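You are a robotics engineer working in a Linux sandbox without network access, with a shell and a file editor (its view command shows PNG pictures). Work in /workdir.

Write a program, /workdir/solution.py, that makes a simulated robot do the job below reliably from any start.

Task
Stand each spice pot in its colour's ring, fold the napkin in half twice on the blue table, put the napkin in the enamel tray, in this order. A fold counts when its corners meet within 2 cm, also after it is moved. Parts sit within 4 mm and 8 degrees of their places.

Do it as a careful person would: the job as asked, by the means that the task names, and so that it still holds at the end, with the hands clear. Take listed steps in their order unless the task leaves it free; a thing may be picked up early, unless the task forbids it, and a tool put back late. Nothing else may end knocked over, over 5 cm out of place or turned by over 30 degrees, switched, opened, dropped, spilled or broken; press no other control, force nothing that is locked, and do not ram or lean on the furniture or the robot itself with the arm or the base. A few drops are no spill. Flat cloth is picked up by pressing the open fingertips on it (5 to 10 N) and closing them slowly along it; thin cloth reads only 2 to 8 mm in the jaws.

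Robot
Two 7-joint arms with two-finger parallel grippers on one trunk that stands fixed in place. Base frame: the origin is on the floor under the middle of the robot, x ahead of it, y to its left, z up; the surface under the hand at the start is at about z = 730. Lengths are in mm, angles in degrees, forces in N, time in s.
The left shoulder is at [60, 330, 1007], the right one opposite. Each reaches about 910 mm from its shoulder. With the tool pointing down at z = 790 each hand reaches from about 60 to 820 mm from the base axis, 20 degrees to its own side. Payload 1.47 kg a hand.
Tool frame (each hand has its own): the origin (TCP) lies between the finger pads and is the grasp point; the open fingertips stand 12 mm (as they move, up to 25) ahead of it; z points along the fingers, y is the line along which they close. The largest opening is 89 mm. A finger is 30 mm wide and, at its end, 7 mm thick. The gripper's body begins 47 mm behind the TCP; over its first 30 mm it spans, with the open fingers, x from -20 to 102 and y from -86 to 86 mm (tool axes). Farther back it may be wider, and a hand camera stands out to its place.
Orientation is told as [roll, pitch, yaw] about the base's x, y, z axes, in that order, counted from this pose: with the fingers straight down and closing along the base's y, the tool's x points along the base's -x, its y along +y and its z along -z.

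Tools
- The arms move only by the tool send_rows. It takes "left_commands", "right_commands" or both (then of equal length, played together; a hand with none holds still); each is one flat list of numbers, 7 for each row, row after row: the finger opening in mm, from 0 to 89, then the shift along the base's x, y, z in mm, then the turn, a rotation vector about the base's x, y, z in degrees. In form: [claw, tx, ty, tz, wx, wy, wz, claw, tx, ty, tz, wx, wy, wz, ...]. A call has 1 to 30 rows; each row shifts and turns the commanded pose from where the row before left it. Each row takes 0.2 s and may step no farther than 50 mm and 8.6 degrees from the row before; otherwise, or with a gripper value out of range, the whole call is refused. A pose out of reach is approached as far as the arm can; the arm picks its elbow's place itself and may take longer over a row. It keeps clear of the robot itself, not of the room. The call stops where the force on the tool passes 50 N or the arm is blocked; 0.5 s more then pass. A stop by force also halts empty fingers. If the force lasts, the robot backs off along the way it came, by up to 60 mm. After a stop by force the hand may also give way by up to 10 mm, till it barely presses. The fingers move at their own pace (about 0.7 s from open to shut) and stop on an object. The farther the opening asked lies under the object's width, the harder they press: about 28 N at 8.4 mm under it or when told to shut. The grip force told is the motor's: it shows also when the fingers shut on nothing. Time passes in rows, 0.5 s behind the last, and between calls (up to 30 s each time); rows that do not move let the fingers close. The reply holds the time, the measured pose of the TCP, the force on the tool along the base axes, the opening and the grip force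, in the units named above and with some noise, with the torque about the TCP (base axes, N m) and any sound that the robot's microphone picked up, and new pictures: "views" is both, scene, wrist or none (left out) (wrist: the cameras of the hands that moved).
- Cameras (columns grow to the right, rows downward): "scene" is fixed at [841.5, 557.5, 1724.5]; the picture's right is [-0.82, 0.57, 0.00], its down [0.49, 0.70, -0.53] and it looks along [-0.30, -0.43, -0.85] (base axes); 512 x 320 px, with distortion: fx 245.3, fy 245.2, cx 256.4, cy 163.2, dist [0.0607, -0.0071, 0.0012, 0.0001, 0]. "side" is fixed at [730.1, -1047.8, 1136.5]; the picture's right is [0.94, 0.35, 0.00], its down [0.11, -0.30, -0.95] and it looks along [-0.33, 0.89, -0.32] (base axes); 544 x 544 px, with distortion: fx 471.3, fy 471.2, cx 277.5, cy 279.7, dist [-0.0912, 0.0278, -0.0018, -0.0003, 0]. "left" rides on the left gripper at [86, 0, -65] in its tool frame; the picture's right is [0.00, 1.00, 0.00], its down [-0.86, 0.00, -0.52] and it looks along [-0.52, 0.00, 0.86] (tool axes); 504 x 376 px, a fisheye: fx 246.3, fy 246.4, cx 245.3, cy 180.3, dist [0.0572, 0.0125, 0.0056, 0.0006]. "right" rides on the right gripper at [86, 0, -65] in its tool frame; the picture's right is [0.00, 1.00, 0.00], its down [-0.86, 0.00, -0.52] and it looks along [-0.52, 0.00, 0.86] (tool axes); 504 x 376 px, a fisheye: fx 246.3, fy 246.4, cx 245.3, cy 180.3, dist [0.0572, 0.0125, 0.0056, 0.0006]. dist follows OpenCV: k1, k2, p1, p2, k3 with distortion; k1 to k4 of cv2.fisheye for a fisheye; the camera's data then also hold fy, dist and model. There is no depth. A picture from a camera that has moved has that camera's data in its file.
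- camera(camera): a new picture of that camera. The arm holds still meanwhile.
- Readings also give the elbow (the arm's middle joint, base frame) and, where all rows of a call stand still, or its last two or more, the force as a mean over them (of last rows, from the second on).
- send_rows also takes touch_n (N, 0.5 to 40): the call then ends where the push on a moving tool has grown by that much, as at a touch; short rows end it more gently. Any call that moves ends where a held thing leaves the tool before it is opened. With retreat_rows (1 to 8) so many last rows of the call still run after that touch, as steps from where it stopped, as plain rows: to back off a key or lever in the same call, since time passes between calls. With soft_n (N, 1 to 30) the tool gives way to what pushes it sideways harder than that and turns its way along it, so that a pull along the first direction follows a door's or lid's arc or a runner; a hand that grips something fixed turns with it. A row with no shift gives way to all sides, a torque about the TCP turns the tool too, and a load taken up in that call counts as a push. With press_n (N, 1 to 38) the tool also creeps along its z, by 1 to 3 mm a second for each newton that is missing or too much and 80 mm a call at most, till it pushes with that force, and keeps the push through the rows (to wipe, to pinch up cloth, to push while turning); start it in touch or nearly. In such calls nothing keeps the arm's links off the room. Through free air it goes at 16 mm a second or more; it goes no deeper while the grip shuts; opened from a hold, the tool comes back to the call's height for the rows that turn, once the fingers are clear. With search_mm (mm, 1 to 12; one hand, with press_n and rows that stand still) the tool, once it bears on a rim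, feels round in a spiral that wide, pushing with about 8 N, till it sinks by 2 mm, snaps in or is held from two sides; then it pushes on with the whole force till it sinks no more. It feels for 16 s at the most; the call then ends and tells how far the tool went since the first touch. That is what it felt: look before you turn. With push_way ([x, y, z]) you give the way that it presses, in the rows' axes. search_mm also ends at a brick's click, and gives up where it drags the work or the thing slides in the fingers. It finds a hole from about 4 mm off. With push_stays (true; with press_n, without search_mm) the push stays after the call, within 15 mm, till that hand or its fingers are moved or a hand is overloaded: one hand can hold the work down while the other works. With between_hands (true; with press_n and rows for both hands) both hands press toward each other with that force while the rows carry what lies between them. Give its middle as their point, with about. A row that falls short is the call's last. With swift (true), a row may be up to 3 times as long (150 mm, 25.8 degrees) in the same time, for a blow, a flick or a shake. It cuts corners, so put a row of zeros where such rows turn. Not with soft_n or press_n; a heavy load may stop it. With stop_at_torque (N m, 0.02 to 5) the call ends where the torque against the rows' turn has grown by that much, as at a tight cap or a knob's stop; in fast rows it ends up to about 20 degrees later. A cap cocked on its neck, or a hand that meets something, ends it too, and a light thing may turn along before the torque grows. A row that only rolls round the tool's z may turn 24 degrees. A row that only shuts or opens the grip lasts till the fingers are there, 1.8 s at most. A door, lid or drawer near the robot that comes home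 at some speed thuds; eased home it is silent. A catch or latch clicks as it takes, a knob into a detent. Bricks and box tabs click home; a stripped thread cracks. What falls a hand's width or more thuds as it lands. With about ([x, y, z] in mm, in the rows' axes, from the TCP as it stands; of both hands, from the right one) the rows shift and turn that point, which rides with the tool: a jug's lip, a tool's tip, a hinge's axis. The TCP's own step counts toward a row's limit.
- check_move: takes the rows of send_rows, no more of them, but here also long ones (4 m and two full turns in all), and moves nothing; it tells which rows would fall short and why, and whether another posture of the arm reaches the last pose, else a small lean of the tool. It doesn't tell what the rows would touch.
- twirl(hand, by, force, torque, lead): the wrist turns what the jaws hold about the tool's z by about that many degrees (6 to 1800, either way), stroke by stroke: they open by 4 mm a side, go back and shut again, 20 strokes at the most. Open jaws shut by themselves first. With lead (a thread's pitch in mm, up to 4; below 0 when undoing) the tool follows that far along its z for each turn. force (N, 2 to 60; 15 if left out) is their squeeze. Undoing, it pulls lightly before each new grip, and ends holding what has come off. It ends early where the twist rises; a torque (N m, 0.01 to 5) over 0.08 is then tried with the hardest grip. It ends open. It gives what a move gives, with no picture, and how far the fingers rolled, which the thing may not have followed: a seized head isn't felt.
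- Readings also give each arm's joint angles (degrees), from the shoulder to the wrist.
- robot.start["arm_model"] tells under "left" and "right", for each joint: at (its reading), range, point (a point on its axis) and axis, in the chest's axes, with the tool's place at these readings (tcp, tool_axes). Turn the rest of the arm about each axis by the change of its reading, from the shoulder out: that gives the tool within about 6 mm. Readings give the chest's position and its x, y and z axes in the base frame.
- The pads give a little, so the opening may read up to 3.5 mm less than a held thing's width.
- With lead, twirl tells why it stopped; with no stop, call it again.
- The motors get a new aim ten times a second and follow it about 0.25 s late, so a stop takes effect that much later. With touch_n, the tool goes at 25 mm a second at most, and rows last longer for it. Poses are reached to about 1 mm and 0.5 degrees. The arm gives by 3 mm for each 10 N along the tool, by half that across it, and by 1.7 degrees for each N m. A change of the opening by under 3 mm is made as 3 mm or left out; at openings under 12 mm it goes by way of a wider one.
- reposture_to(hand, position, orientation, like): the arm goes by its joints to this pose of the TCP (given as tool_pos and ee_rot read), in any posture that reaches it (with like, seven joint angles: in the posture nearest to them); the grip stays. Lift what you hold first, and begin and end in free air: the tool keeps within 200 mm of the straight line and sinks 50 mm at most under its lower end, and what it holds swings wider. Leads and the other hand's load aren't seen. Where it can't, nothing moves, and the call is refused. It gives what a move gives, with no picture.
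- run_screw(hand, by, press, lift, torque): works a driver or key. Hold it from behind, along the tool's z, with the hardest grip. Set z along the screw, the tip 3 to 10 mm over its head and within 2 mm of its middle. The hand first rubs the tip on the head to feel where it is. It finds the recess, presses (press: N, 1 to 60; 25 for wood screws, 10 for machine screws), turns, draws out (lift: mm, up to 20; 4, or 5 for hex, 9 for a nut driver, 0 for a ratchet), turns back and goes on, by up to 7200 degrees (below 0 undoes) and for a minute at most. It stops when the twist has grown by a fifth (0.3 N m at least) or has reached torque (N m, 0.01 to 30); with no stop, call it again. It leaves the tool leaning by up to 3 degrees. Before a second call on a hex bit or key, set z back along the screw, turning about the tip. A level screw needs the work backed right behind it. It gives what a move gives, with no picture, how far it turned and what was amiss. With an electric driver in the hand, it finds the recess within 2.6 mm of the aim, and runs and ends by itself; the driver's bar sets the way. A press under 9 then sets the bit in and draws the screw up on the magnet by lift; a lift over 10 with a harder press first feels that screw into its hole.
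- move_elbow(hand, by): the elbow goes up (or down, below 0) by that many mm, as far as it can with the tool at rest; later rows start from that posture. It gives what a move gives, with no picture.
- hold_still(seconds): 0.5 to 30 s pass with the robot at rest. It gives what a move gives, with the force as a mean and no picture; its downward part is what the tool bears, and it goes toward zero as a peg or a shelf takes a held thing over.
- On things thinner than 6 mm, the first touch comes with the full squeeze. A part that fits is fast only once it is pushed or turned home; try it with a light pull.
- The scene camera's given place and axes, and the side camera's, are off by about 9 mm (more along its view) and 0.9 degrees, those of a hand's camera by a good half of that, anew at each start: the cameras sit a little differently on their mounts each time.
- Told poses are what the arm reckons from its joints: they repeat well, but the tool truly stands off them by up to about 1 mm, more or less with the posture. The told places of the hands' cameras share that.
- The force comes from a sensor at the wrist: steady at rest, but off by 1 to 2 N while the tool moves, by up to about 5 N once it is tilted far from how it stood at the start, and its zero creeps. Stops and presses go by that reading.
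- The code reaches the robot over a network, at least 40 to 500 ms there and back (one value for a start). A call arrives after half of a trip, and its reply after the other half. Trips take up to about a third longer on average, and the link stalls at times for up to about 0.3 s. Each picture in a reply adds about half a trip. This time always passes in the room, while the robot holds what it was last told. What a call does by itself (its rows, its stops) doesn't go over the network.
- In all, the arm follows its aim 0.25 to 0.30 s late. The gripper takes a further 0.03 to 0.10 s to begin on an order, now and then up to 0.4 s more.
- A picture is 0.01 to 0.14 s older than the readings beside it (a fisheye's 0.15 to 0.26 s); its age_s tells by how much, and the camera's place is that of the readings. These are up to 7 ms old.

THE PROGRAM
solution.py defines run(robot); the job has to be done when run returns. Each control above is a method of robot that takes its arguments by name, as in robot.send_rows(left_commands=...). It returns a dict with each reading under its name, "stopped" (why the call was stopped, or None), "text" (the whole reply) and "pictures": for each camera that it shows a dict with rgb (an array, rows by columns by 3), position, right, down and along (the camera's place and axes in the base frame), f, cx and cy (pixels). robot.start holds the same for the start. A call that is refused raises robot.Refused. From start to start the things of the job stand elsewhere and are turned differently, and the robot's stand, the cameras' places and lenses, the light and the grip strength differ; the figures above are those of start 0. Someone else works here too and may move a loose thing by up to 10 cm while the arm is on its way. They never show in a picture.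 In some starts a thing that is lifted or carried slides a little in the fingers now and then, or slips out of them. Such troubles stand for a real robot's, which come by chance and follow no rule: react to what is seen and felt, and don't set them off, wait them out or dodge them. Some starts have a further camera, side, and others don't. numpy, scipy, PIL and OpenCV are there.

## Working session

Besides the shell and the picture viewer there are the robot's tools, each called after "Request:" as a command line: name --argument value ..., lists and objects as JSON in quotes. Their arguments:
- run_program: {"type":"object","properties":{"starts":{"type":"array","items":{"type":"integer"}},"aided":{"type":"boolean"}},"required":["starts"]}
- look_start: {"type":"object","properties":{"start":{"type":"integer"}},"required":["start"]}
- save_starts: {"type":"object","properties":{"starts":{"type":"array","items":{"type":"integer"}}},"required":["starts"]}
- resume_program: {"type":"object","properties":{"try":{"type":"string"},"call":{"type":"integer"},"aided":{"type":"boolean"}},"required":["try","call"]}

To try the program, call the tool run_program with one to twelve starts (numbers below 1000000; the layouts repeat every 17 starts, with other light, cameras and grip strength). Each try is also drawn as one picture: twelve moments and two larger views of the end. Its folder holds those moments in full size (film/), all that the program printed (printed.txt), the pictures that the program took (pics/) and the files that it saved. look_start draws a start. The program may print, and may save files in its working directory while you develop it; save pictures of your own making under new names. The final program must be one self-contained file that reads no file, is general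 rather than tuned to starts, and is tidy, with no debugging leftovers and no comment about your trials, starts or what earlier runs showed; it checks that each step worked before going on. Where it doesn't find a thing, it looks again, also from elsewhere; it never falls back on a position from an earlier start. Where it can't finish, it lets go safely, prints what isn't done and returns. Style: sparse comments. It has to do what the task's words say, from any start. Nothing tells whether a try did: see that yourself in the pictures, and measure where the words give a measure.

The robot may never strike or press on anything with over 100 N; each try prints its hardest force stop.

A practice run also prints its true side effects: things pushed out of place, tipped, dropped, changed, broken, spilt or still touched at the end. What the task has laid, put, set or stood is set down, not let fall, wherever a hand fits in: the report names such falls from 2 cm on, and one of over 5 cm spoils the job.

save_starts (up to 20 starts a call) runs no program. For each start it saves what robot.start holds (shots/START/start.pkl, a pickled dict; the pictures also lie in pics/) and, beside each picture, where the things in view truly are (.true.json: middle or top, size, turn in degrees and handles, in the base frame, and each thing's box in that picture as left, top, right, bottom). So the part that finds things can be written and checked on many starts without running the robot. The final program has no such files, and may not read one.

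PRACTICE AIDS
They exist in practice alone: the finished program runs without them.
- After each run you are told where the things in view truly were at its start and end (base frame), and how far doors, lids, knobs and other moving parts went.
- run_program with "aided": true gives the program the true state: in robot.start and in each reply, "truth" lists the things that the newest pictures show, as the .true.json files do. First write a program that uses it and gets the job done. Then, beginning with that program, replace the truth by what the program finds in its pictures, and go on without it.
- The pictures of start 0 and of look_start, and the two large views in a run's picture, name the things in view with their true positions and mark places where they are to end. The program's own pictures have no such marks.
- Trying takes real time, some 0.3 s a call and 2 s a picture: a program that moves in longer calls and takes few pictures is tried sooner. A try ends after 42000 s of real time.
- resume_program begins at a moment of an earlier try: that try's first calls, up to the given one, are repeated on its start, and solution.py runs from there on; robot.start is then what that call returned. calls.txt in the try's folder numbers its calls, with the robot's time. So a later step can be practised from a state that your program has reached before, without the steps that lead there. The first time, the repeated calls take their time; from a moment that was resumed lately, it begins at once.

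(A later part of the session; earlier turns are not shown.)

```bash
cd /workdir && cat m7_job.py m8_run.py
```

```text
NEAR_LEFT, FAR_LEFT, FAR_RIGHT, NEAR_RIGHT = range(4)
MEET = 20 + 6  # the task's measure and the sight's own error
PATIENCE = 1100
SIGNS = np.array([[1, -1], [-1, -1], [-1, 1], [1, 1]])


class Linen:
    """Takes the napkin from the tray, spreads and folds it near the table's edge, and puts it back."""

    def __init__(self, rig, eyes, stand):
        self.rig, self.eyes, self.cloth, self.stand = rig, eyes, Cloth(rig), stand[:2]
        self.tray = self.home = None
        self.done, self.side = 0, -1

    def look(self, spot, distance=440):
        """A view of this spot; a near one is from straight above."""
        self.rig.rest("right")
        self.rig.rise(["left"])
        if self.rig.claw["left"] != OPEN:
            self.rig.grip(["left"], OPEN)
        slant, tilt = (26, 0) if distance > 380 else (15, 15)
        return self.eyes.look("left", at(spot, TABLE), distance, -self.rig.bearing("left", spot), slant, tilt)

    def survey(self):
        """Finds the table's edges and the tray, and chooses where to work."""
        eyes = self.eyes
        for view in filter(None, (self.look(spot, 400) for spot in [(380, 50), (380, 420), (580, 300)])):
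            eyes.chart(view)
        labels, _ = ndi.label(ndi.binary_opening(eyes.bare, iterations=2))
        top = eyes.places[labels == 1 + np.bincount(labels.ravel())[1:].argmax()]
        self.edge, self.left = np.sort(top[:, 0])[60] + 5, np.sort(top[:, 1])[-40] - 5
        clear = STAND + 35 + NAPKIN / 2
        if self.stand[1] + clear > 175:
            self.push_stand(40)
        middle = max(self.stand[1] + clear, min(35, self.left - 485))
        self.centre = np.array([max(250, self.edge + 25) + NAPKIN / 2, middle])
        self.see_tray(Tray([580, 290], -90))
        print("   ## plan", self.edge, self.left, self.centre)

    def push_stand(self, by):
        """Makes room: eases the spice stand to the right with two fingertips."""
        rig, start = self.rig, self.stand + [0, STAND + 20]
        poses = [tips(start - [0, s], TABLE + z, 90, 50, 8, -90) for s, z in ((0, 130), (0, 30), (0, 4), (by + 9, 4), (by, 4), (by, 130))]
        if rig.swing("left", *poses[0][:2]) and rig.move({"left": poses[1:3]}, touch_n=4):
            rig.move({"left": poses[3:]}, step=8)
            self.stand = self.stand - [0, by]

    def see_tray(self, guess):
        for shift in ([0, 0], [-120, 0], [100, 100], [0, -180]):
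            view = self.look(guess.centre + shift, 400)
            if found := view and find_tray(view, guess, 210):
                self.tray = found
                print("   ## tray", found.centre, found.angle)
                return view
        raise Trouble("the tray was not found")

    def take_tray(self):
        """The left hand takes the tray by a wall."""
        rig = self.rig
        for _ in range(5):
            guess = self.tray
            rig.rise(["left"])
            need(rig.swing("left", *guess.handle(RIM + 150)[:2]), "the hand could not get over the tray")
            self.tray = find_tray(self.eyes.view("left"), guess, 110)
            if self.tray is None:
                self.see_tray(guess)
            elif norm(self.tray.centre - guess.centre) < 25:
                print("   ## tray", self.tray.centre, self.tray.angle)
                if rig.move({"left": [self.tray.handle(RIM + 46, 24)]}) and rig.move({"left": [self.tray.handle(RIM + 14)]}, touch_n=6):
                    rig.grip(["left"], 0)
                    if 1.5 < rig.gap("left") < 9:
                        return
                rig.grip(["left"], 24)
                rig.rise(["left"])
                rig.grip(["left"], OPEN)
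        raise Trouble("the fingers did not get round the tray's wall")

    def slide_tray(self, end):
        """Slides the tray to `end`, turning it well clear of the table's edges; gives a view of it there."""
        rig = self.rig
        for _ in range(4):
            self.take_tray()
            self.home, tray = self.home or self.tray, self.tray
            path = [end]
            if abs(end.angle - tray.angle) > 25:
                x, y = (tray.centre + end.centre) / 2
                path.insert(0, Tray([max(x, self.edge + 180), min(y, self.left - 170)], (tray.angle + end.angle) / 2 - 10))
            rig.move({"left": [pose.handle(RIM + 14.5) for pose in path]}, step=20)
            axes = rig.axes("left")
            angle = tray.angle + wrap(heading(axes[:, 0]) - 90 - tray.angle)
            rig.grip(["left"], 24)
            view = self.see_tray(Tray(rig.place("left")[:2] + TRAY * way(angle), angle))
            if norm(self.tray.centre - end.centre) < 12 and abs(self.tray.angle - end.angle) < 6:
                return view
        raise Trouble("the tray did not follow the hand")

    def on_table(self, places):
        return ((places[..., 0] > self.edge + 6) & (places[..., 1] < self.left - 6) & (self.tray.inset(places) < -3)
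                & (np.linalg.norm(places - self.stand, axis=-1) > STAND + 8))

    def see_napkin(self, spot=None, distance=440):
        """The napkin as it lies on the table, or None."""
        spot = self.centre if spot is None else spot
        for _ in range(3):
            view = self.look(spot, distance)
            napkin = view and find_napkin(view, spot, 300, self.on_table)
            if not napkin or napkin.whole:
                break
            spot = napkin.middle
        print("   ## napkin", napkin and (round(napkin.area, 2), napkin.whole, napkin.corners().round().astype(int).tolist()))
        return napkin

    def lift_out(self):
        """Brings the tray near, takes the napkin by its near corners and draws it out onto the table."""
        cloth = self.cloth
        view = self.slide_tray(Tray([self.edge + 140, min(max(385, self.centre[1] + 280), 430, self.left - 175)], -180))
        tray = self.tray
        napkin = find_napkin(view, tray.centre, 150, lambda places: tray.inset(places) > -5, TRAY_FLOOR + 2, 0.5)
        need(napkin, "the napkin was not found")
        axes = np.array([way(tray.angle), way(tray.angle - 90)])
        corners = [axes @ (napkin.extreme([1, SIDE[h]] @ axes) - tray.centre) for h in HANDS]
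        print("   ## in tray", np.array(corners).round().tolist(), napkin.area)
        spots = [tray.centre + [min(u - 31, 77), SIDE[h] * np.clip(SIDE[h] * v - 14, 66, 92)] @ axes for h, (u, v) in zip(HANDS, corners)]
        cloth.pinch(spots, [-axes[0]] * 2, 42, TRAY_FLOOR + 1, lean=3, force=9)
        middle, span = cloth.middle(), cloth.span()
        cloth.carry([(middle, TABLE + 85, 90)], span, 45)
        cloth.carry([(middle + [20, -40], TABLE + 250, 90), (middle + [30, -140], TABLE + 330, 90)], span + 50 * (napkin.area > 0.33), 45)
        end = np.array([self.centre[0] + 145, max(min(self.centre[1], tray.centre[1] - TRAY - 175), self.stand[1] + STAND + 192)])
        cloth.drop_edge(end, OUT, cloth.lay(end, OUT, 300))
        self.side = -1

    def best_edge(self, napkin, side):
        """The two corners to lift next, the left first: the napkin's own if they show, and rather those on this `side` along x."""
        choices = []
        for (score, left), (other, right) in permutations(napkin.points(), 2):
            skew, inward = abs(wrap(heading(left - right) - 90)), across(unit(right - left))
            inward *= np.sign(inward @ (napkin.middle - left))
            if skew < 60 and 150 < norm(left - right) < NAPKIN + 12:
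                beyond = max(((left - napkin.outline) @ inward).max() - 25, 0)
                choices.append((score + other + 0.5 * (inward[0] * side < 0) - skew / 90 - beyond / 100, left, right, inward))
        need(choices, "no edge of the napkin could be taken")
        return max(choices, key=lambda choice: choice[0])[1:]

    def lay_again(self, napkin):
        """Lifts the napkin by one edge and lays it out."""
        cloth = self.cloth
        *corners, inward = self.best_edge(napkin, self.side)
        spots, closings = zip(*(napkin.hold(corner, inward) for corner in corners))
        print("   ## edge", np.array(corners).round().tolist(), np.array(spots).round().tolist(), [round(heading(c)) for c in closings])
        cloth.pinch(spots, closings)
        side, angle, middle, span = -np.sign(inward[0]), heading(spots[0] - spots[1]), cloth.middle(), cloth.span() - 10
        end = self.centre + [130 if side > 0 else -117, 0]
        cloth.carry([(middle, TABLE + 50, angle), ((middle + end - [side * 309, 0]) / 2, TABLE + 200, (angle + 90) / 2)], span, 45)
        cloth.smooth_edge(end, side, cloth.lay(end, side * OUT, 294))
        self.side = -side

    def spread(self):
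        """Leaves the napkin flat and square to the table, and the tray out of its way."""
        for _ in range(9):
            napkin, clear = self.see_napkin(), self.centre[1] + NAPKIN / 2 + TRAY + 45
            if not napkin:
                self.lift_out()
            elif self.tray.centre[1] < clear - 8:
                self.slide_tray(Tray([self.edge + 140, clear + 5], -180))
            elif napkin.flat() and np.abs(np.abs(napkin.corners() - self.centre) - NAPKIN / 2).max() < 45:
                return napkin
            else:
                self.lay_again(napkin)
        raise Trouble("the napkin could not be spread out")

    def inward(self, corners, k):
        """The two square ways into the napkin from corner k: along x, then along y."""
        ahead = unit(corners[FAR_LEFT] + corners[FAR_RIGHT] - corners[NEAR_LEFT] - corners[NEAR_RIGHT])
        ahead = unit(ahead + across(unit(corners[NEAR_RIGHT] + corners[FAR_RIGHT] - corners[NEAR_LEFT] - corners[FAR_LEFT])))
        return np.array([ahead, across(ahead)]) * SIGNS[k][:, None]

    def see_hems(self, napkin):
        """Notes for each corner of the flat napkin how far from its two edges the first stripes lie."""
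        corners, even, votes = napkin.corners(), NAPKIN % PITCH / 2, 0
        for k, corner in enumerate(corners):
            inward = self.inward(corners, k)
            hems = [d @ (napkin.stripes(corner + 42 * inward.sum(0), heading(d))[2] - corner) for d in inward]
            votes += SIGNS[k] * wrap(np.array(hems) - even, PITCH)
        print("   ## hems", votes / 4)
        self.hems = even + STRIPE / 2 * SIGNS * np.sign(votes)

    def parting(self, napkin, k, hems):
        return napkin.parting(self.inward(napkin.corners(), k), hems)

    def see_lag(self, inward):
        """While the turned edge is held low: how far short of the corner ahead the left hand's corner would fall."""
        view, tip = self.eyes.view("left"), self.cloth.fingertips("left")
        below = find_napkin(view, tip - 50 * inward[1], 65, lambda p: self.on_table(p) & ((tip - p) @ inward[1] > 10), least=50)
        above = find_napkin(view, tip + [-30, 100] @ inward, 110, lambda p: self.on_table(p) & ((p - tip) @ inward[1] > 10), TABLE + 7, least=500)
        if not (below and above):
            return np.array([0, -25])  # the fingers hide that corner
        corner, stripe = below.extreme(-inward.sum(0)), above.stripes(tip + [8, 30] @ inward, heading(inward[1]), 10)[2]
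        short = inward @ (tip - corner) - [MARGIN, DEEP]
        rough = (short[1] + 2 * ((above.outline - corner) @ inward[1]).max() - NAPKIN - 26) / 2
        short[1] = rough + wrap(inward[1] @ (stripe - corner) - self.hems[NEAR_LEFT, 1] - rough, PITCH)
        print("   ## lag", corner, inward @ (tip - corner), short, round(rough))
        return short

    def slack(self, napkin):
        """How far each corner of the flat napkin must be drawn for it to lie square and without puckers."""
        corners, shifts = napkin.corners(), np.zeros((4, 2))
        ahead, left = axes = self.inward(corners, NEAR_RIGHT)
        places = corners @ left
        shifts[:, 1] = (places.max() + places.min()) / 2 - SIGNS[:, 1] * (NAPKIN / 2 + 1) - places
        for side in ([NEAR_LEFT, FAR_LEFT], [NEAR_RIGHT, FAR_RIGHT]):
            middle = corners[side].mean(0) + 14 * SIGNS[side[0], 1] * left
            off = wrap(ahead @ (napkin.stripes(middle, heading(ahead))[2] - middle) + NAPKIN / 2 - self.hems[side[0], 0], PITCH)
            shifts[side, 0] = -SIGNS[side, 0] * np.clip(NAPKIN / 2 - 3 - np.abs((corners[side] - middle) @ ahead - off), 0, 20)
        return shifts @ axes

    def square_up(self, napkin):
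        self.see_hems(napkin)
        for leeway in (8, 13):
            for ends in ([NEAR_LEFT, NEAR_RIGHT], [FAR_LEFT, FAR_RIGHT]):
                corners, shifts = napkin.corners(), self.slack(napkin)[ends]
                print("   ## shifts", shifts.round().astype(int).tolist())
                if np.abs(shifts).max() > leeway:
                    self.cloth.stretch(corners[ends], self.inward(corners, ends[0])[0], shifts)
                    napkin = self.see_napkin()
                    need(napkin and napkin.flat(), "the napkin does not lie flat")
        return napkin

    def fold_once(self):
        corners = self.square_up(self.spread()).corners()
        self.cloth.double([corners[:2].mean(0), corners[2:].mean(0)], self.centre - [140, 0], -OUT)
        self.side = 1

    def see_half(self):
        napkin = self.see_napkin(self.centre - [55, 0], 360)
        print("   ## half", napkin and napkin.sides())
        self.insist(napkin and np.abs(napkin.sides() - [168, 340] * 2).max() < 20
                    and max(self.parting(napkin, k, self.hems[k]) for k in (FAR_LEFT, FAR_RIGHT)) < MEET,
                    "the first fold's corners do not meet")
        return napkin

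    def insist(self, good, what):
        """Unless all is good, the folding begins anew."""
        self.done *= bool(good)
        need(good, what)

    def quartered(self, napkin, k):
        """Whether the napkin is folded twice with its corners together at the outline's corner k."""
        print("   ## quarter", napkin.sides())
        return (130 < napkin.sides().min() and napkin.sides().max() < 190
                and self.parting(napkin, k, self.hems[NEAR_LEFT, ::1 if k == FAR_RIGHT else -1]) < MEET)

    def edge_caught(self, inward):
        """Whether the table is bare beside the left fingers, where the edge lay."""
        view = self.eyes.view("left")
        beside = view.read(view.tint, self.cloth.fingertips("left") + (grid(12, 1) + [2, 19]) @ inward, TABLE + 1)
        print("   ## beside", np.mean(beside[..., 0] - beside[..., 1] > 0.2))
        return np.mean(beside[..., 0] - beside[..., 1] > 0.2) < 0.16

    def fold_again(self):
        cloth, napkin = self.cloth, self.see_half()
        corners = napkin.corners()
        back, left = inward = self.inward(corners, FAR_RIGHT)
        cloth.scoop(corners[FAR_LEFT] + np.outer([0, 166], back), -left, partial(self.edge_caught, inward))
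        span = cloth.raise_edge(heading(-back))
        landing, path = corners[FAR_RIGHT] + [MARGIN - 2 + span / 2, FLAP] @ inward, []
        for _ in range(4):
            arc = cloth.arc(landing, heading(-back) + LEAD)  # the stiff crease needs the longer way
            cloth.carry(path + arc, span)
            short = self.see_lag(inward) + [0, OVERLAP]
            if np.abs(short).max() < 5:
                break
            landing, path = landing - np.clip(0.85 * short, -25, 25) @ inward, arc[3::-1]
        cloth.sweep_edge(-left, span)
        napkin = self.see_napkin(landing + 30 * left, 260)
        self.insist(napkin and self.quartered(napkin, FAR_RIGHT), "the second fold's corners do not meet")
        self.tip = napkin.corners()[NEAR_LEFT]

    def see_tip(self):
        """Notes where the folded napkin's closed corner is; gives the way it points."""
        view = self.look(self.tip, 400)
        napkin = view and find_napkin(view, self.tip, 270, lambda p: self.on_table(p) | (self.tray.inset(p) > -4), TABLE + 4, 0.5)
        need(napkin, "the napkin was not found")
        corners = napkin.corners()
        k = np.linalg.norm(corners - self.tip, axis=1).argmin()
        self.tip = corners[k]
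        return heading(corners[k] - corners[k - 2])

    def put_in(self):
        if self.tray.inset(self.tip) < 65 and (self.tip - self.tray.centre) @ way(COURSE) < 0:
            self.slide_tray(Tray(self.tip + 275 * way(COURSE), COURSE - 225))
        out = self.see_tip()
        try:
            self.cloth.drag_in(self.tip, out, self.tray)
        finally:
            if self.rig.place("left")[2] < RIM + 50:
                self.tip = self.cloth.fingertips("left") + 15 * way(COURSE)

    def set_down(self):
        """Leaves the hands empty and clear; a napkin that still hangs from one is laid on the table first."""
        rig = self.rig
        holders = [h for h in HANDS if self.cloth.holds([h]) and rig.place(h)[2] > TABLE + 130][:1]
        for hand in sorted(HANDS, key=lambda h: h in holders):
            if hand in holders:
                rig.rest(HANDS[hand == "left"])
                self.cloth.lay_alone(hand, self.centre)
            elif self.cloth.holds([hand]):
                rig.go(hand, at(rig.place(hand), min(rig.place(hand)[2], TABLE + 40)), touch_n=3)
            rig.grip([hand], max(rig.claw[hand], 35))
            rig.rise([hand])

    def check(self):
        self.see_tray(self.tray)
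        view = self.look(self.tray.centre, 260)
        napkin = view and find_napkin(view, self.tray.centre, 200, lambda places: self.tray.inset(places) > -60, TRAY_FLOOR + 4, 0.5)
        self.insist(napkin and self.tray.inset(napkin.outline).min() > -5, "the napkin does not lie within the tray")
        self.insist(self.quartered(napkin, NEAR_RIGHT), "the napkin's corners have drifted apart in the tray")

    def fold_and_put_away(self):
        self.survey()
        steps, end = [self.fold_once, self.fold_again, self.put_in, self.check], self.rig.state["t"] + PATIENCE
        while self.done < len(steps):
            try:
                steps[self.done]()
                self.done += 1
            except Trouble as trouble:
                print("Trouble:", trouble)
                self.set_down()
                need(self.rig.state["t"] < end, f"the napkin is not folded in the tray: {trouble}")

    def return_tray(self):
        if self.home:
            self.slide_tray(self.home)
def run(robot):
    rig, undone = Rig(robot), []
    eyes = Eyes(rig)
    spices = Spices(rig, eyes)

    def attempt(step):
        try:
            step()
            return True
        except (Trouble, robot.Refused) as trouble:
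            undone.append(str(trouble))
            return False

    if attempt(spices.calibrate):
        standing = attempt(spices.stand_pots)
        linen = Linen(rig, eyes, spices.stand)
        attempt(linen.fold_and_put_away)
        attempt(linen.return_tray)
        if standing:
            attempt(spices.check)
    else:
        undone.append("neither the pots nor the napkin were touched")
    for hand in HANDS:
        rig.rest(hand)
    print("Not done: " + "; ".join(undone) if undone else "Done.")
```

```bash
cd /workdir && cat m5_linen.py m6_cloth.py
```

```text
NAPKIN, PITCH, STRIPE = 340, 40, 10
TRAY, RIM, TRAY_FLOOR = 118, TABLE + 24, TABLE + 4


class Tray:
    """Its middle, and the heading from the wall that the left hand takes toward that middle."""

    def __init__(self, centre, angle):
        self.centre, self.angle = np.asarray(centre, float), angle

    def toward(self, direction):
        return way(heading(direction) - wrap(heading(direction) - self.angle, 90))

    def handle(self, z, opening=None):
        return at(self.centre - (TRAY - 1.5) * way(self.angle), z), facing(self.angle + 90), opening

    def inset(self, places):
        """How far inside the walls these places lie."""
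        return TRAY - np.abs((places - self.centre) @ np.array([way(self.angle), way(self.angle + 90)]).T).max(-1)

    def rim(self):
        """Points on the straight parts of the rim's outer edge, and their outward normals."""
        normals = np.repeat(way(self.angle + 90 * np.arange(4)).T, 11, 0)
        return self.centre + TRAY * normals + np.tile(np.linspace(-95, 95, 11), 4)[:, None] * across(normals.T).T, normals


def find_tray(view, guess, reach):
    """The tray within `reach` of the guess, or None."""
    places = guess.centre + grid(reach + 180, 3)
    tint, seen = view.read(view.tint, places, RIM), view.sees(places, RIM)
    warmth = tint[..., 0] - tint[..., 1]
    pale = np.float32(np.where(seen, (warmth > 0.2) & (warmth < 0.55), 0.5))
    best, offsets = (0, None), grid(175, 3)
    for angle in guess.angle + np.arange(-45, 45, 3):
        inset = Tray([0, 0], angle).inset(offsets)
        bands = [np.float32(abs(inset - depth) < 4) for depth in (5, -6)]
        fit = np.prod([cv2.filter2D(m, -1, band / band.sum())[60:-60, 60:-60] for m, band in zip((pale, 1 - pale), bands)], 0)
        if fit.max() > best[0]:
            best = fit.max(), Tray(places[60:-60, 60:-60].reshape(-1, 2)[fit.argmax()], angle)
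    print("   ## tray fit", round(float(best[0]), 2))
    return settle_tray(view, best[1]) if best[0] > 0.45 else None


def settle_tray(view, tray):
    steps = np.arange(-6, 6.1, 0.5)
    for _ in range(2):
        points, normals = tray.rim()
        tint = view.read(view.tint, points[:, None] + normals[:, None] * steps[:, None], RIM)
        warm = np.clip((tint[..., 0] - tint[..., 1] - 0.1) / 0.2, 0, 1)
        edges = points + normals * (12 * warm.mean(1) - 6)[:, None]
        clear = np.maximum(warm[:, 0] - warm[:, -1], 0) * view.sees(points, RIM)
        start = np.r_[tray.centre, tray.angle, 0]
        misses = lambda p: np.r_[(Tray(p[:2], p[2]).inset(edges) - p[3]) * clear, (p - start) * [0.1, 0.1, 0.1, 2]]
        pose = least_squares(misses, start, loss="cauchy").x
        tray = Tray(pose[:2], pose[2])
    return tray


def find_napkin(view, middle, reach, allowed, z=TABLE + 2, warmth=0.24, least=2000):
    """The napkin at the `allowed` places round `middle`, as if it lay at the height z; or None."""
    places = middle + grid(reach, 1)
    tint, seen = view.read(view.tint, places, z), view.sees(places, z)
    possible = seen & allowed(places) & (abs(tint[..., 1] + 0.1) < 0.3)
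    red = ndi.binary_opening(possible & (tint[..., 0] > 0.58), iterations=2)
    cloth = possible & (tint[..., 0] - tint[..., 1] > warmth) & (ndi.distance_transform_edt(~red) < 32)
    cloth |= ndi.binary_closing(red, iterations=7)
    labels, _ = ndi.label(ndi.binary_opening(cloth, iterations=2))
    counts = np.bincount(labels[red], minlength=2)[1:]
    return Napkin(places, tint[..., 0], ndi.binary_fill_holes(labels == 1 + counts.argmax()), seen) if counts.max() > least else None


class Napkin:
    """What a view shows of the napkin, on a grid of millimetres."""

    def __init__(self, places, red, mask, seen):
        self.places, self.red, self.mask = places, red, mask
        self.area, self.middle = mask.sum() / NAPKIN ** 2, places[mask].mean(0)
        self.whole = ndi.binary_erosion(seen, iterations=3)[mask].all()
        line = max(cv2.findContours(np.uint8(mask), cv2.RETR_EXTERNAL, cv2.CHAIN_APPROX_NONE)[0], key=len)[:, 0]
        self.outline = places[line[:, 1], line[:, 0]]

    def covers(self, places):
        return sample(np.float32(self.mask), (places - self.places[0, 0])[..., ::-1])

    def extreme(self, direction):
        reach = self.outline @ unit(direction)
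        return np.average(self.outline, 0, np.exp(reach - reach.max())) + 2.5 * unit(direction)

    def corners(self):
        """Near left, far left, far right, near right."""
        angle = wrap(cv2.minAreaRect(np.float32(self.outline))[2], 90)
        return np.array([self.extreme(way(angle + a)) for a in (135, 45, -45, -135)])

    def stripes(self, spot, angle, spread=20):
        """Clarity and wave vector of the stripes round `spot` that follow each other about along `angle`, and a point on one."""
        near = self.mask & (np.linalg.norm(self.places - spot, axis=-1) < 48)
        offsets, red = (self.places[near] - spot)[::3], self.red[near][::3]
        weights = np.exp(-(offsets ** 2).sum(1) / (2 * 26 ** 2))
        white = np.average(red, 0, weights) - red
        waves = np.array([way(angle + a) / pitch for a in range(-spread, spread + 1, 2) for pitch in range(PITCH - 5, PITCH + 3)])
        sums = np.exp(2j * np.pi * waves @ offsets.T) @ (weights * white) / np.sqrt(weights @ white ** 2 * weights.sum())
        k = np.abs(sums).argmax()
        return abs(sums[k]), waves[k], spot + waves[k] * np.angle(sums[k]) / (2 * np.pi * waves[k] @ waves[k])

    def parting(self, inward, hems):
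        """How far lower layers stand out beyond the top layer's corner, from which both ways `inward` lead.

        The top layer's checks are followed into the corner; `hems` say how far from its edges the first stripes lie."""
        tip = self.extreme(-inward.sum(0))
        spot, rim = tip + 62 * inward.sum(0), self.outline[np.linalg.norm(self.outline - tip, axis=1) < 30]
        near = ndi.binary_erosion(self.mask, iterations=2) & (np.linalg.norm(self.places - tip, axis=-1) < 125)
        places, red = self.places[near][::5], self.red[near][::5]
        red = np.interp(red, np.percentile(red, [15, 85]), [0, 1])
        _, waves, points = map(np.array, zip(*(self.stripes(spot, heading(d)) for d in inward)))

        def weave(places, bend):
            a, b = ((places - spot) / 45).T
            return (PITCH * (places @ waves.T - (waves * points).sum(1)) + hems
                    + np.stack([a ** 0, a, b, a * a, a * b, b * b], -1) @ bend.reshape(6, 2))

        def misfit(bend):
            beside = np.abs(wrap(weave(places, bend) - hems, PITCH)) - STRIPE / 2 - 0.7
            return (0.5 + 0.5 * np.tanh(beside / 2.5)).prod(1) - red

        bend = np.zeros(12)
        for margin in (38, 28, 18, 10, 4, 4):
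            bend[:2] -= PITCH * np.round((weave(rim, bend).min(0) + 12) / PITCH)
            used = (weave(places, bend).min(1) > margin) & (weave(places, bend).max(1) < 76 + margin)
            bend = least_squares(lambda b: np.r_[misfit(b)[used], 0.3 * b[2:]], bend).x
        wrong = used & (np.abs(misfit(bend)) > 0.5)
        broken = max((wrong & border).sum() / max((used & border).sum(), 1) for border in weave(places, bend).T < 38)
        print("   ## parting", -weave(rim, bend).min(0), round(100 * broken))
        return PITCH if broken > 0.07 else norm(np.minimum(weave(rim, bend).min(0), 0))

    def sides(self):
        """Left, far, right, near."""
        corners = self.corners()
        return np.linalg.norm(corners - np.roll(corners, -1, 0), axis=1)

    def flat(self):
        return self.area > 0.92 and self.sides().min() > NAPKIN - 28

    def points(self):
        """The outline's sharp points, each with how much it looks like one of the napkin's own corners."""
        found, patch = [], grid(40, 4).reshape(-1, 2)
        patch = patch[np.linalg.norm(patch, axis=1) < 42]
        tips = [self.extreme(d) for d in circle(36)]
        for point in sorted(tips, key=lambda p: self.covers(p + patch).mean()):
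            if all(norm(point - other) > 60 for _, other in found):
                cloth = self.covers(point + patch)
                inward = unit(cloth @ patch)
                sides = [self.stripes(point + 45 * inward, heading(inward) + a, 30) for a in (-45, 45)]
                wedge = np.all([patch @ wave > 0 for _, wave, _ in sides], 0)
                overlap = (wedge * cloth).sum() / np.maximum(wedge, cloth).sum()
                found.append((overlap * min(sides[0][0], sides[1][0], 0.38) / 0.38, point))
        return found

    def hold(self, corner, inward):
        """The place and closing direction nearest to a corner at which both fingers stand on the cloth."""
        spots, choices = corner + grid(66, 2).reshape(-1, 2), []
        for twist in (0, -12, 12, -25, 25, -40, 40):
            closing = way(heading(inward) + twist)
            fingers = [[side * depth * closing + w * across(closing) for depth in (23, 31) for w in (-10, 0, 10)] for side in (-1, 1)]
            cover = self.covers(spots[:, None] + np.reshape(fingers, (-1, 2))).mean(1)
            cost = np.linalg.norm(spots - corner, axis=1) + abs(twist) / 4 + 150 * (1 - cover)
            choices.append((cost.min(), spots[cost.argmin()], closing))
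        return min(choices, key=lambda choice: choice[0])[1:]
ELBOW, COURSE = 140, 56
DEEP, MARGIN, FLAP, LEAD, OVERLAP = 44, 12, 52, 5, 3
OUT = np.array([1.0, 0.0])
DESCENT = ((156, 92), (86, 92), (36, 58), (8, 36), (0, 28), (0, 19), (0, 11))
SCOOPS = ((0.5, HANDS), (2, ["left"]), (3.5, ["left"]), (5, ["left"]))
ASTRAY = "a hand could not get over the napkin"


class Cloth:
    """Two-handed work on the napkin. Pairs of points list the left hand's first."""

    def __init__(self, rig):
        self.rig = rig

    def holds(self, hands=HANDS):
        return all(0.5 < self.rig.gap(h) < 16 for h in hands)

    def span(self):
        return norm(self.fingertips("left") - self.fingertips("right"))

    def middle(self):
        return (self.fingertips("left") + self.fingertips("right")) / 2

    def fingertips(self, hand):
        return (self.rig.place(hand) + self.rig.axes(hand)[:, 2] * reach_of_tips(0))[:2]

    def hover(self, spots, angles, opening):
        """Both hands come to stand over their spots."""
        rig, z = self.rig, TABLE + 110
        rig.rise(HANDS)
        if any(norm(self.fingertips(h) - s) > 90 or abs(wrap(heading(rig.axes(h)[:, 0]) - a)) > 45
               for h, s, a in zip(HANDS, spots, angles)):
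            if abs(wrap(angles[0])) < 45:
                self.line_up(spots, angles, z + 30)
            else:
                if norm(rig.place("right")[:2] - spots[0]) < 260:
                    rig.rest("right")
                for hand, spot, angle in zip(HANDS, [spots[0], spots[1] - [0, 60]], angles):
                    need(rig.swing(hand, *rig.reaching(hand, spot, z + 30, angle)[:2]), ASTRAY)
        need(rig.move({h: [rig.reaching(h, s, z, a, opening)] for h, s, a in zip(HANDS, spots, angles)}), ASTRAY)

    def line_up(self, spots, angles, z):
        """One hand behind the other: the left elbow must stand outward to pass over the right wrist."""
        rig = self.rig
        rig.rest("right")
        need(rig.swing("left", *tips(spots[0], z, angles[0])[:2], elbow=ELBOW), ASTRAY)
        need(rig.swing("right", *tips([spots[1][0], min(spots[1][1] - 200, -100)], z, angles[1])[:2], wrist=-100), ASTRAY)

    def alight(self, poses, z):
        """The hands feel their way down till they are z above their poses."""
        goals = {h: [(place + z * UP, axes, opening)] for h, (place, axes, opening) in zip(HANDS, poses)}
        self.rig.move(goals, touch_n=10)
        need(all(norm(self.rig.place(h) - goals[h][0][0]) < 8 for h in goals), "the fingers could not be set on the napkin")

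    def close(self, pose, opening, floor, force, hands=HANDS):
        """Presses the open fingertips down and shuts them slowly; pose(k, width) is hand k's pose."""
        rig = self.rig
        self.alight([pose(k, opening) for k in range(len(hands))], floor + 3)
        rig.rows({h: [[opening, *STILL]] * 4 for h in hands}, press_n=force)
        widths = np.linspace(opening, 16, int(round((opening - 16) / 6)) + 1)
        rows = {h: [] for h in hands}
        for k, hand in enumerate(hands):
            rows[hand] += [row(pose(k, wide), pose(k, narrow)) for wide, narrow in zip(widths, widths[1:])]
            drift = (pose(k, 10)[0] - pose(k, 16)[0]) * [1, 1, 0]
            rows[hand] += [[0, *drift, 0, 0, 0]] * 2 + [[0, *STILL]] * 6
        rig.rows(rows, press_n=force)
        rig.rows({h: [[0, 0, 0, 1.8, 0, 0, 0]] * 4 + [[0, *STILL]] * 3 for h in hands})  # the fingers jam while they bear
        need(self.holds(), "a pinch caught no cloth")

    def pinch(self, spots, inward, opening=46, floor=TABLE + 1, lean=0, force=8):
        """Both fingers of each hand stand on the cloth and close along `inward`."""
        angles = [heading(across(n) * np.sign(across(n) @ (s - np.mean(spots, 0)))) for s, n in zip(spots, inward)]
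        self.hover(spots, angles, opening)
        self.close(lambda k, width: tips(spots[k], width / 2 * np.sin(np.radians(lean)), angles[k], width,
                                         lean, heading(inward[k])), opening, floor, force)

    def scoop(self, ends, inward, caught):
        """One finger pins the doubled cloth inside its edge; the other, a step lower, brings both layers' edges in from outside."""
        along = unit(ends[0] - ends[1])
        pins = [end - SIDE[h] * MARGIN * along + DEEP * inward for h, end in zip(HANDS, ends)]
        angles, opening = [heading(along), heading(-along)], DEEP + 11

        def pose(k, width, step=0, z=0):
            lean = np.degrees(np.arcsin(step / (max(width, 16) + 7)))
            return tips(pins[k] - inward * width / 2, z + step / 2, angles[k], width, lean, heading(inward))

        self.hover([p - inward * opening / 2 for p in pins], angles, opening)
        for step, hands in SCOOPS:
            self.close(partial(pose, step=step), opening, TABLE + 1, 9, hands)
            if caught():
                return
            self.rig.move({"left": [pose(0, width, z=TABLE + 7) for width in np.linspace(13, opening, 7)]})
        raise Trouble("the fingers caught only the upper layer")

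    def abreast(self, hand, span, middle, z, angle, opening=0):
        """A hand's pose, `angle` being the heading from the right hand to the left."""
        return self.rig.reaching(hand, middle + SIDE[hand] * span / 2 * way(angle), z, angle + 90 - 90 * SIDE[hand], opening)

    def travel(self, path, span, step):
        return self.rig.move({h: [self.abreast(h, span, *stop) for stop in path] for h in HANDS}, step=step)

    def carry(self, path, span, step=25):
        moved = self.travel(path, span, step)
        need(self.holds(), "the napkin slipped from the fingers")
        need(moved, "the hands were stopped while carrying the napkin")

    def tauten(self):
        apart = at(unit(self.fingertips("left") - self.fingertips("right")), 0) * 3
        count = int(np.clip((NAPKIN - self.span()) / 6, 1, 30))
        self.rig.rows({h: [[0, *(SIDE[h] * apart), 0, 0, 0]] * count for h in HANDS}, touch_n=2)
        need(self.holds(), "the napkin slipped from the fingers")
        return self.span() - 3

    def lay(self, end, ahead, length):
        """Hangs the held edge out taut and draws the cloth down along `ahead`, until the hands are low over `end`."""
        start = end - ahead * (length + 15)
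        self.carry([(start - 20 * ahead, TABLE + length + 26, 90)], self.span(), step=45)
        span = self.tauten()
        stops = [(-25, length + 4), (30, length - 24), (length - 25, 40), (length + 22, 30)]
        self.carry([(start + s * ahead, TABLE + z, 90) for s, z in stops], span, step=35)
        return span

    def drop_edge(self, end, ahead, span):
        """Lets go of an edge that was laid down turned over."""
        rig = self.rig
        self.carry([(end + 15 * ahead, TABLE + 12, 90)], span)
        rig.grip(HANDS, 50)
        rig.move({h: [(rig.place(h) + at(20 * ahead, 60),)] for h in HANDS})

    def smooth_edge(self, end, forward, span):
        """Lets go of an edge by undoing its pinches on the table."""
        rig = self.rig
        self.carry([(end, TABLE + 2, 90)], span, step=10)
        rig.rows({h: [[0, *STILL]] * 3 for h in HANDS}, press_n=8)
        widths = [0, *range(12, 43, 6)]
        rig.rows({h: [[b, forward * (b - a) / 2, SIDE[h] * (b - a) / 6, reach_of_tips(b) - reach_of_tips(a), 0, 0, 0]
                      for a, b in zip(widths, widths[1:])] + [[widths[-1], *STILL]] for h in HANDS}, press_n=8)
        rig.rows({h: [[widths[-1], 0, 0, dz, 0, 0, 0] for dz in (10, 30, 30)] for h in HANDS})

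    def stretch(self, ends, inward, shifts):
        """Presses the ends of an edge flat and draws them along the table by `shifts`."""
        rig, along = self.rig, unit(ends[0] - ends[1])
        spots = [end - SIDE[h] * 14 * along + 21 * inward for h, end in zip(HANDS, ends)]
        angles = [heading(along), heading(-along)]
        self.hover(spots, angles, 24)
        self.alight([tips(s, TABLE, a, 24) for s, a in zip(spots, angles)], 6)
        rig.rows({h: [[24, *STILL]] * 5 for h in HANDS}, press_n=7)
        rig.rows({h: [[24, *(shift / 6), 0, 0, 0, 0]] * 6 + [[24, *STILL]] * 8 for h, shift in zip(HANDS, shifts)}, press_n=9)
        rig.rows({h: [[24, 0, 0, dz, 0, 0, 0] for dz in (10, 40, 40)] for h in HANDS})

    def double(self, ends, crease, ahead):
        """Lifts the cloth by the ends of its middle line till its halves hang together, and lays it down so."""
        along, end = unit(ends[0] - ends[1]), crease - 36 * ahead
        self.pinch([ends[0] - 14 * along, ends[1] + 14 * along], [across(along)] * 2)
        self.carry([(self.middle(), TABLE + 175, heading(along))], self.span(), 35)
        self.drop_edge(end, ahead, self.lay(end, ahead, 149))

    def arc(self, landing, angle):
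        """The way of a turned edge from its highest point down to `landing`."""
        return [(landing + s * way(angle + 90), TABLE + z, angle) for s, z in DESCENT]

    def raise_edge(self, angle):
        """Begins to turn the scooped edge over; gives the hands' span."""
        start, span = self.middle(), self.span()
        self.carry([(start + s * way(angle - 90), TABLE + z, angle) for s, z in ((8, 21), (33, 55))], span)
        return span

    def sweep_edge(self, ahead, span):
        """Lets go of a turned edge, sweeps its flap over and strokes it out."""
        middle, angle = self.middle(), heading(self.fingertips("left") - self.fingertips("right"))
        sweep = [(6, 0, 12), (12, 0, 24), (20, 8, 24), (50, 8, 24), (55, 50, 24), (-26, 50, 24), (-26, -3, 24)]
        for stops in (sweep[:2], sweep[2:]):
            self.travel([(middle + ahead * s, TABLE + 9 + dz, angle, width) for s, dz, width in stops], span, 20)
        self.stroke_out(HANDS, ahead, range(24, 79, 6))

    def stroke_out(self, hands, ahead, widths, force=8):
        """One finger pins the cloth while the other strokes the edge out."""
        rig = self.rig
        rig.rows({h: [[widths[0], *STILL]] * 4 for h in hands}, press_n=force)
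        rig.rows({h: [[b, *(ahead * (b - a) / 2), reach_of_tips(b) - reach_of_tips(a), 0, 0, 0]
                      for a, b in zip(widths, widths[1:])] + [[widths[-1], *STILL]] * 10 for h in hands}, press_n=force)
        rig.rows({h: [[widths[-1], 0, 0, dz, 0, 0, 0] for dz in (10, 30, 40)] for h in hands})

    def comb(self, corner, course, depths, force=4):
        """The left hand strokes a turned-back corner of the top layer out along `course`, beginning at each of these depths."""
        rig, ahead = self.rig, way(course)
        for depth in depths:
            pose = tips(corner - depth * ahead, TABLE, course + 90, 14)
            need(rig.go("left", pose[0] + 50 * UP, *pose[1:]), ASTRAY)
            self.alight([pose], 7)
            self.stroke_out(["left"], ahead, range(14, 81, 6), force)

    def lay_alone(self, hand, middle):
        """One hand lays what it holds across the table."""
        rig = self.rig
        rig.move({hand: [rig.reaching(hand, middle + [0, SIDE[hand] * y], TABLE + z, SIDE[hand] * 90)
                         for y, z in ((-130, 340), (-60, 280), (130, 40), (150, 8))]}, step=35)

    def squeeze(self, corner, out, floor):
        """The left fingers stand on either side of a corner that points along `out`, and gather it; gives their place and heading."""
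        rig, spot = self.rig, corner - 25 * way(out)
        angle = rig.bearing("left", spot) + 50 + wrap(out - rig.bearing("left", spot) - 50, 180)
        poses = [tips(spot, floor, angle, width) for width in np.linspace(84, 16, 12)]
        rig.rise(["left"])
        need(rig.swing("left", poses[0][0] + 120 * UP, poses[0][1]) and rig.go("left", poses[0][0] + 32 * UP, *poses[0][1:])
             and rig.go("left", poses[0][0] + 4 * UP, touch_n=5), ASTRAY)
        rig.rows({"left": [[84, *STILL]] * 5}, press_n=4)
        rig.rows({"left": [row(a, b) for a, b in zip(poses, poses[1:])] + [[0, *STILL]] * 8}, press_n=4)
        rig.rows({"left": [[0, 0, 0, 1, 0, 0, 0]] * 4 + [[0, *STILL]] * 3})
        need(self.holds(["left"]), "a pinch caught no cloth")
        return spot, angle

    def drag_in(self, corner, out, tray):
        """Draws the folded napkin by its closed corner over a corner of the tray, its loose corners trailing."""
        rig, outside = self.rig, tray.inset(corner) < 0
        spot, angle = self.squeeze(corner, out, TABLE if outside else TRAY_FLOOR)
        course = COURSE - wrap(COURSE - tray.angle - 45, 90)
        twist, ahead = wrap(course - out), way(course)
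        path = [tips(spot + 20 * way(course + twist / 4), TABLE + 15, angle + twist / 4),
                tips(spot + 60 * way(course + twist / 8), RIM + 12, angle + twist * 2 / 3)] * int(outside)
        path += [tips(tray.centre + s * ahead, RIM + z, angle + twist) for s, z in ((-150, 18), (0, 16), (70, -4), (95, -17))
                 if s > min((spot - tray.centre) @ ahead, 90)]
        need(rig.move({"left": path}, step=12) and self.holds(["left"]), "the napkin slipped from the fingers")
        rig.rows({"left": [[width, *STILL] for width in (15, 30, 45)] + [[45, 0, 0, 30, 0, 0, 0]] * 3})
```

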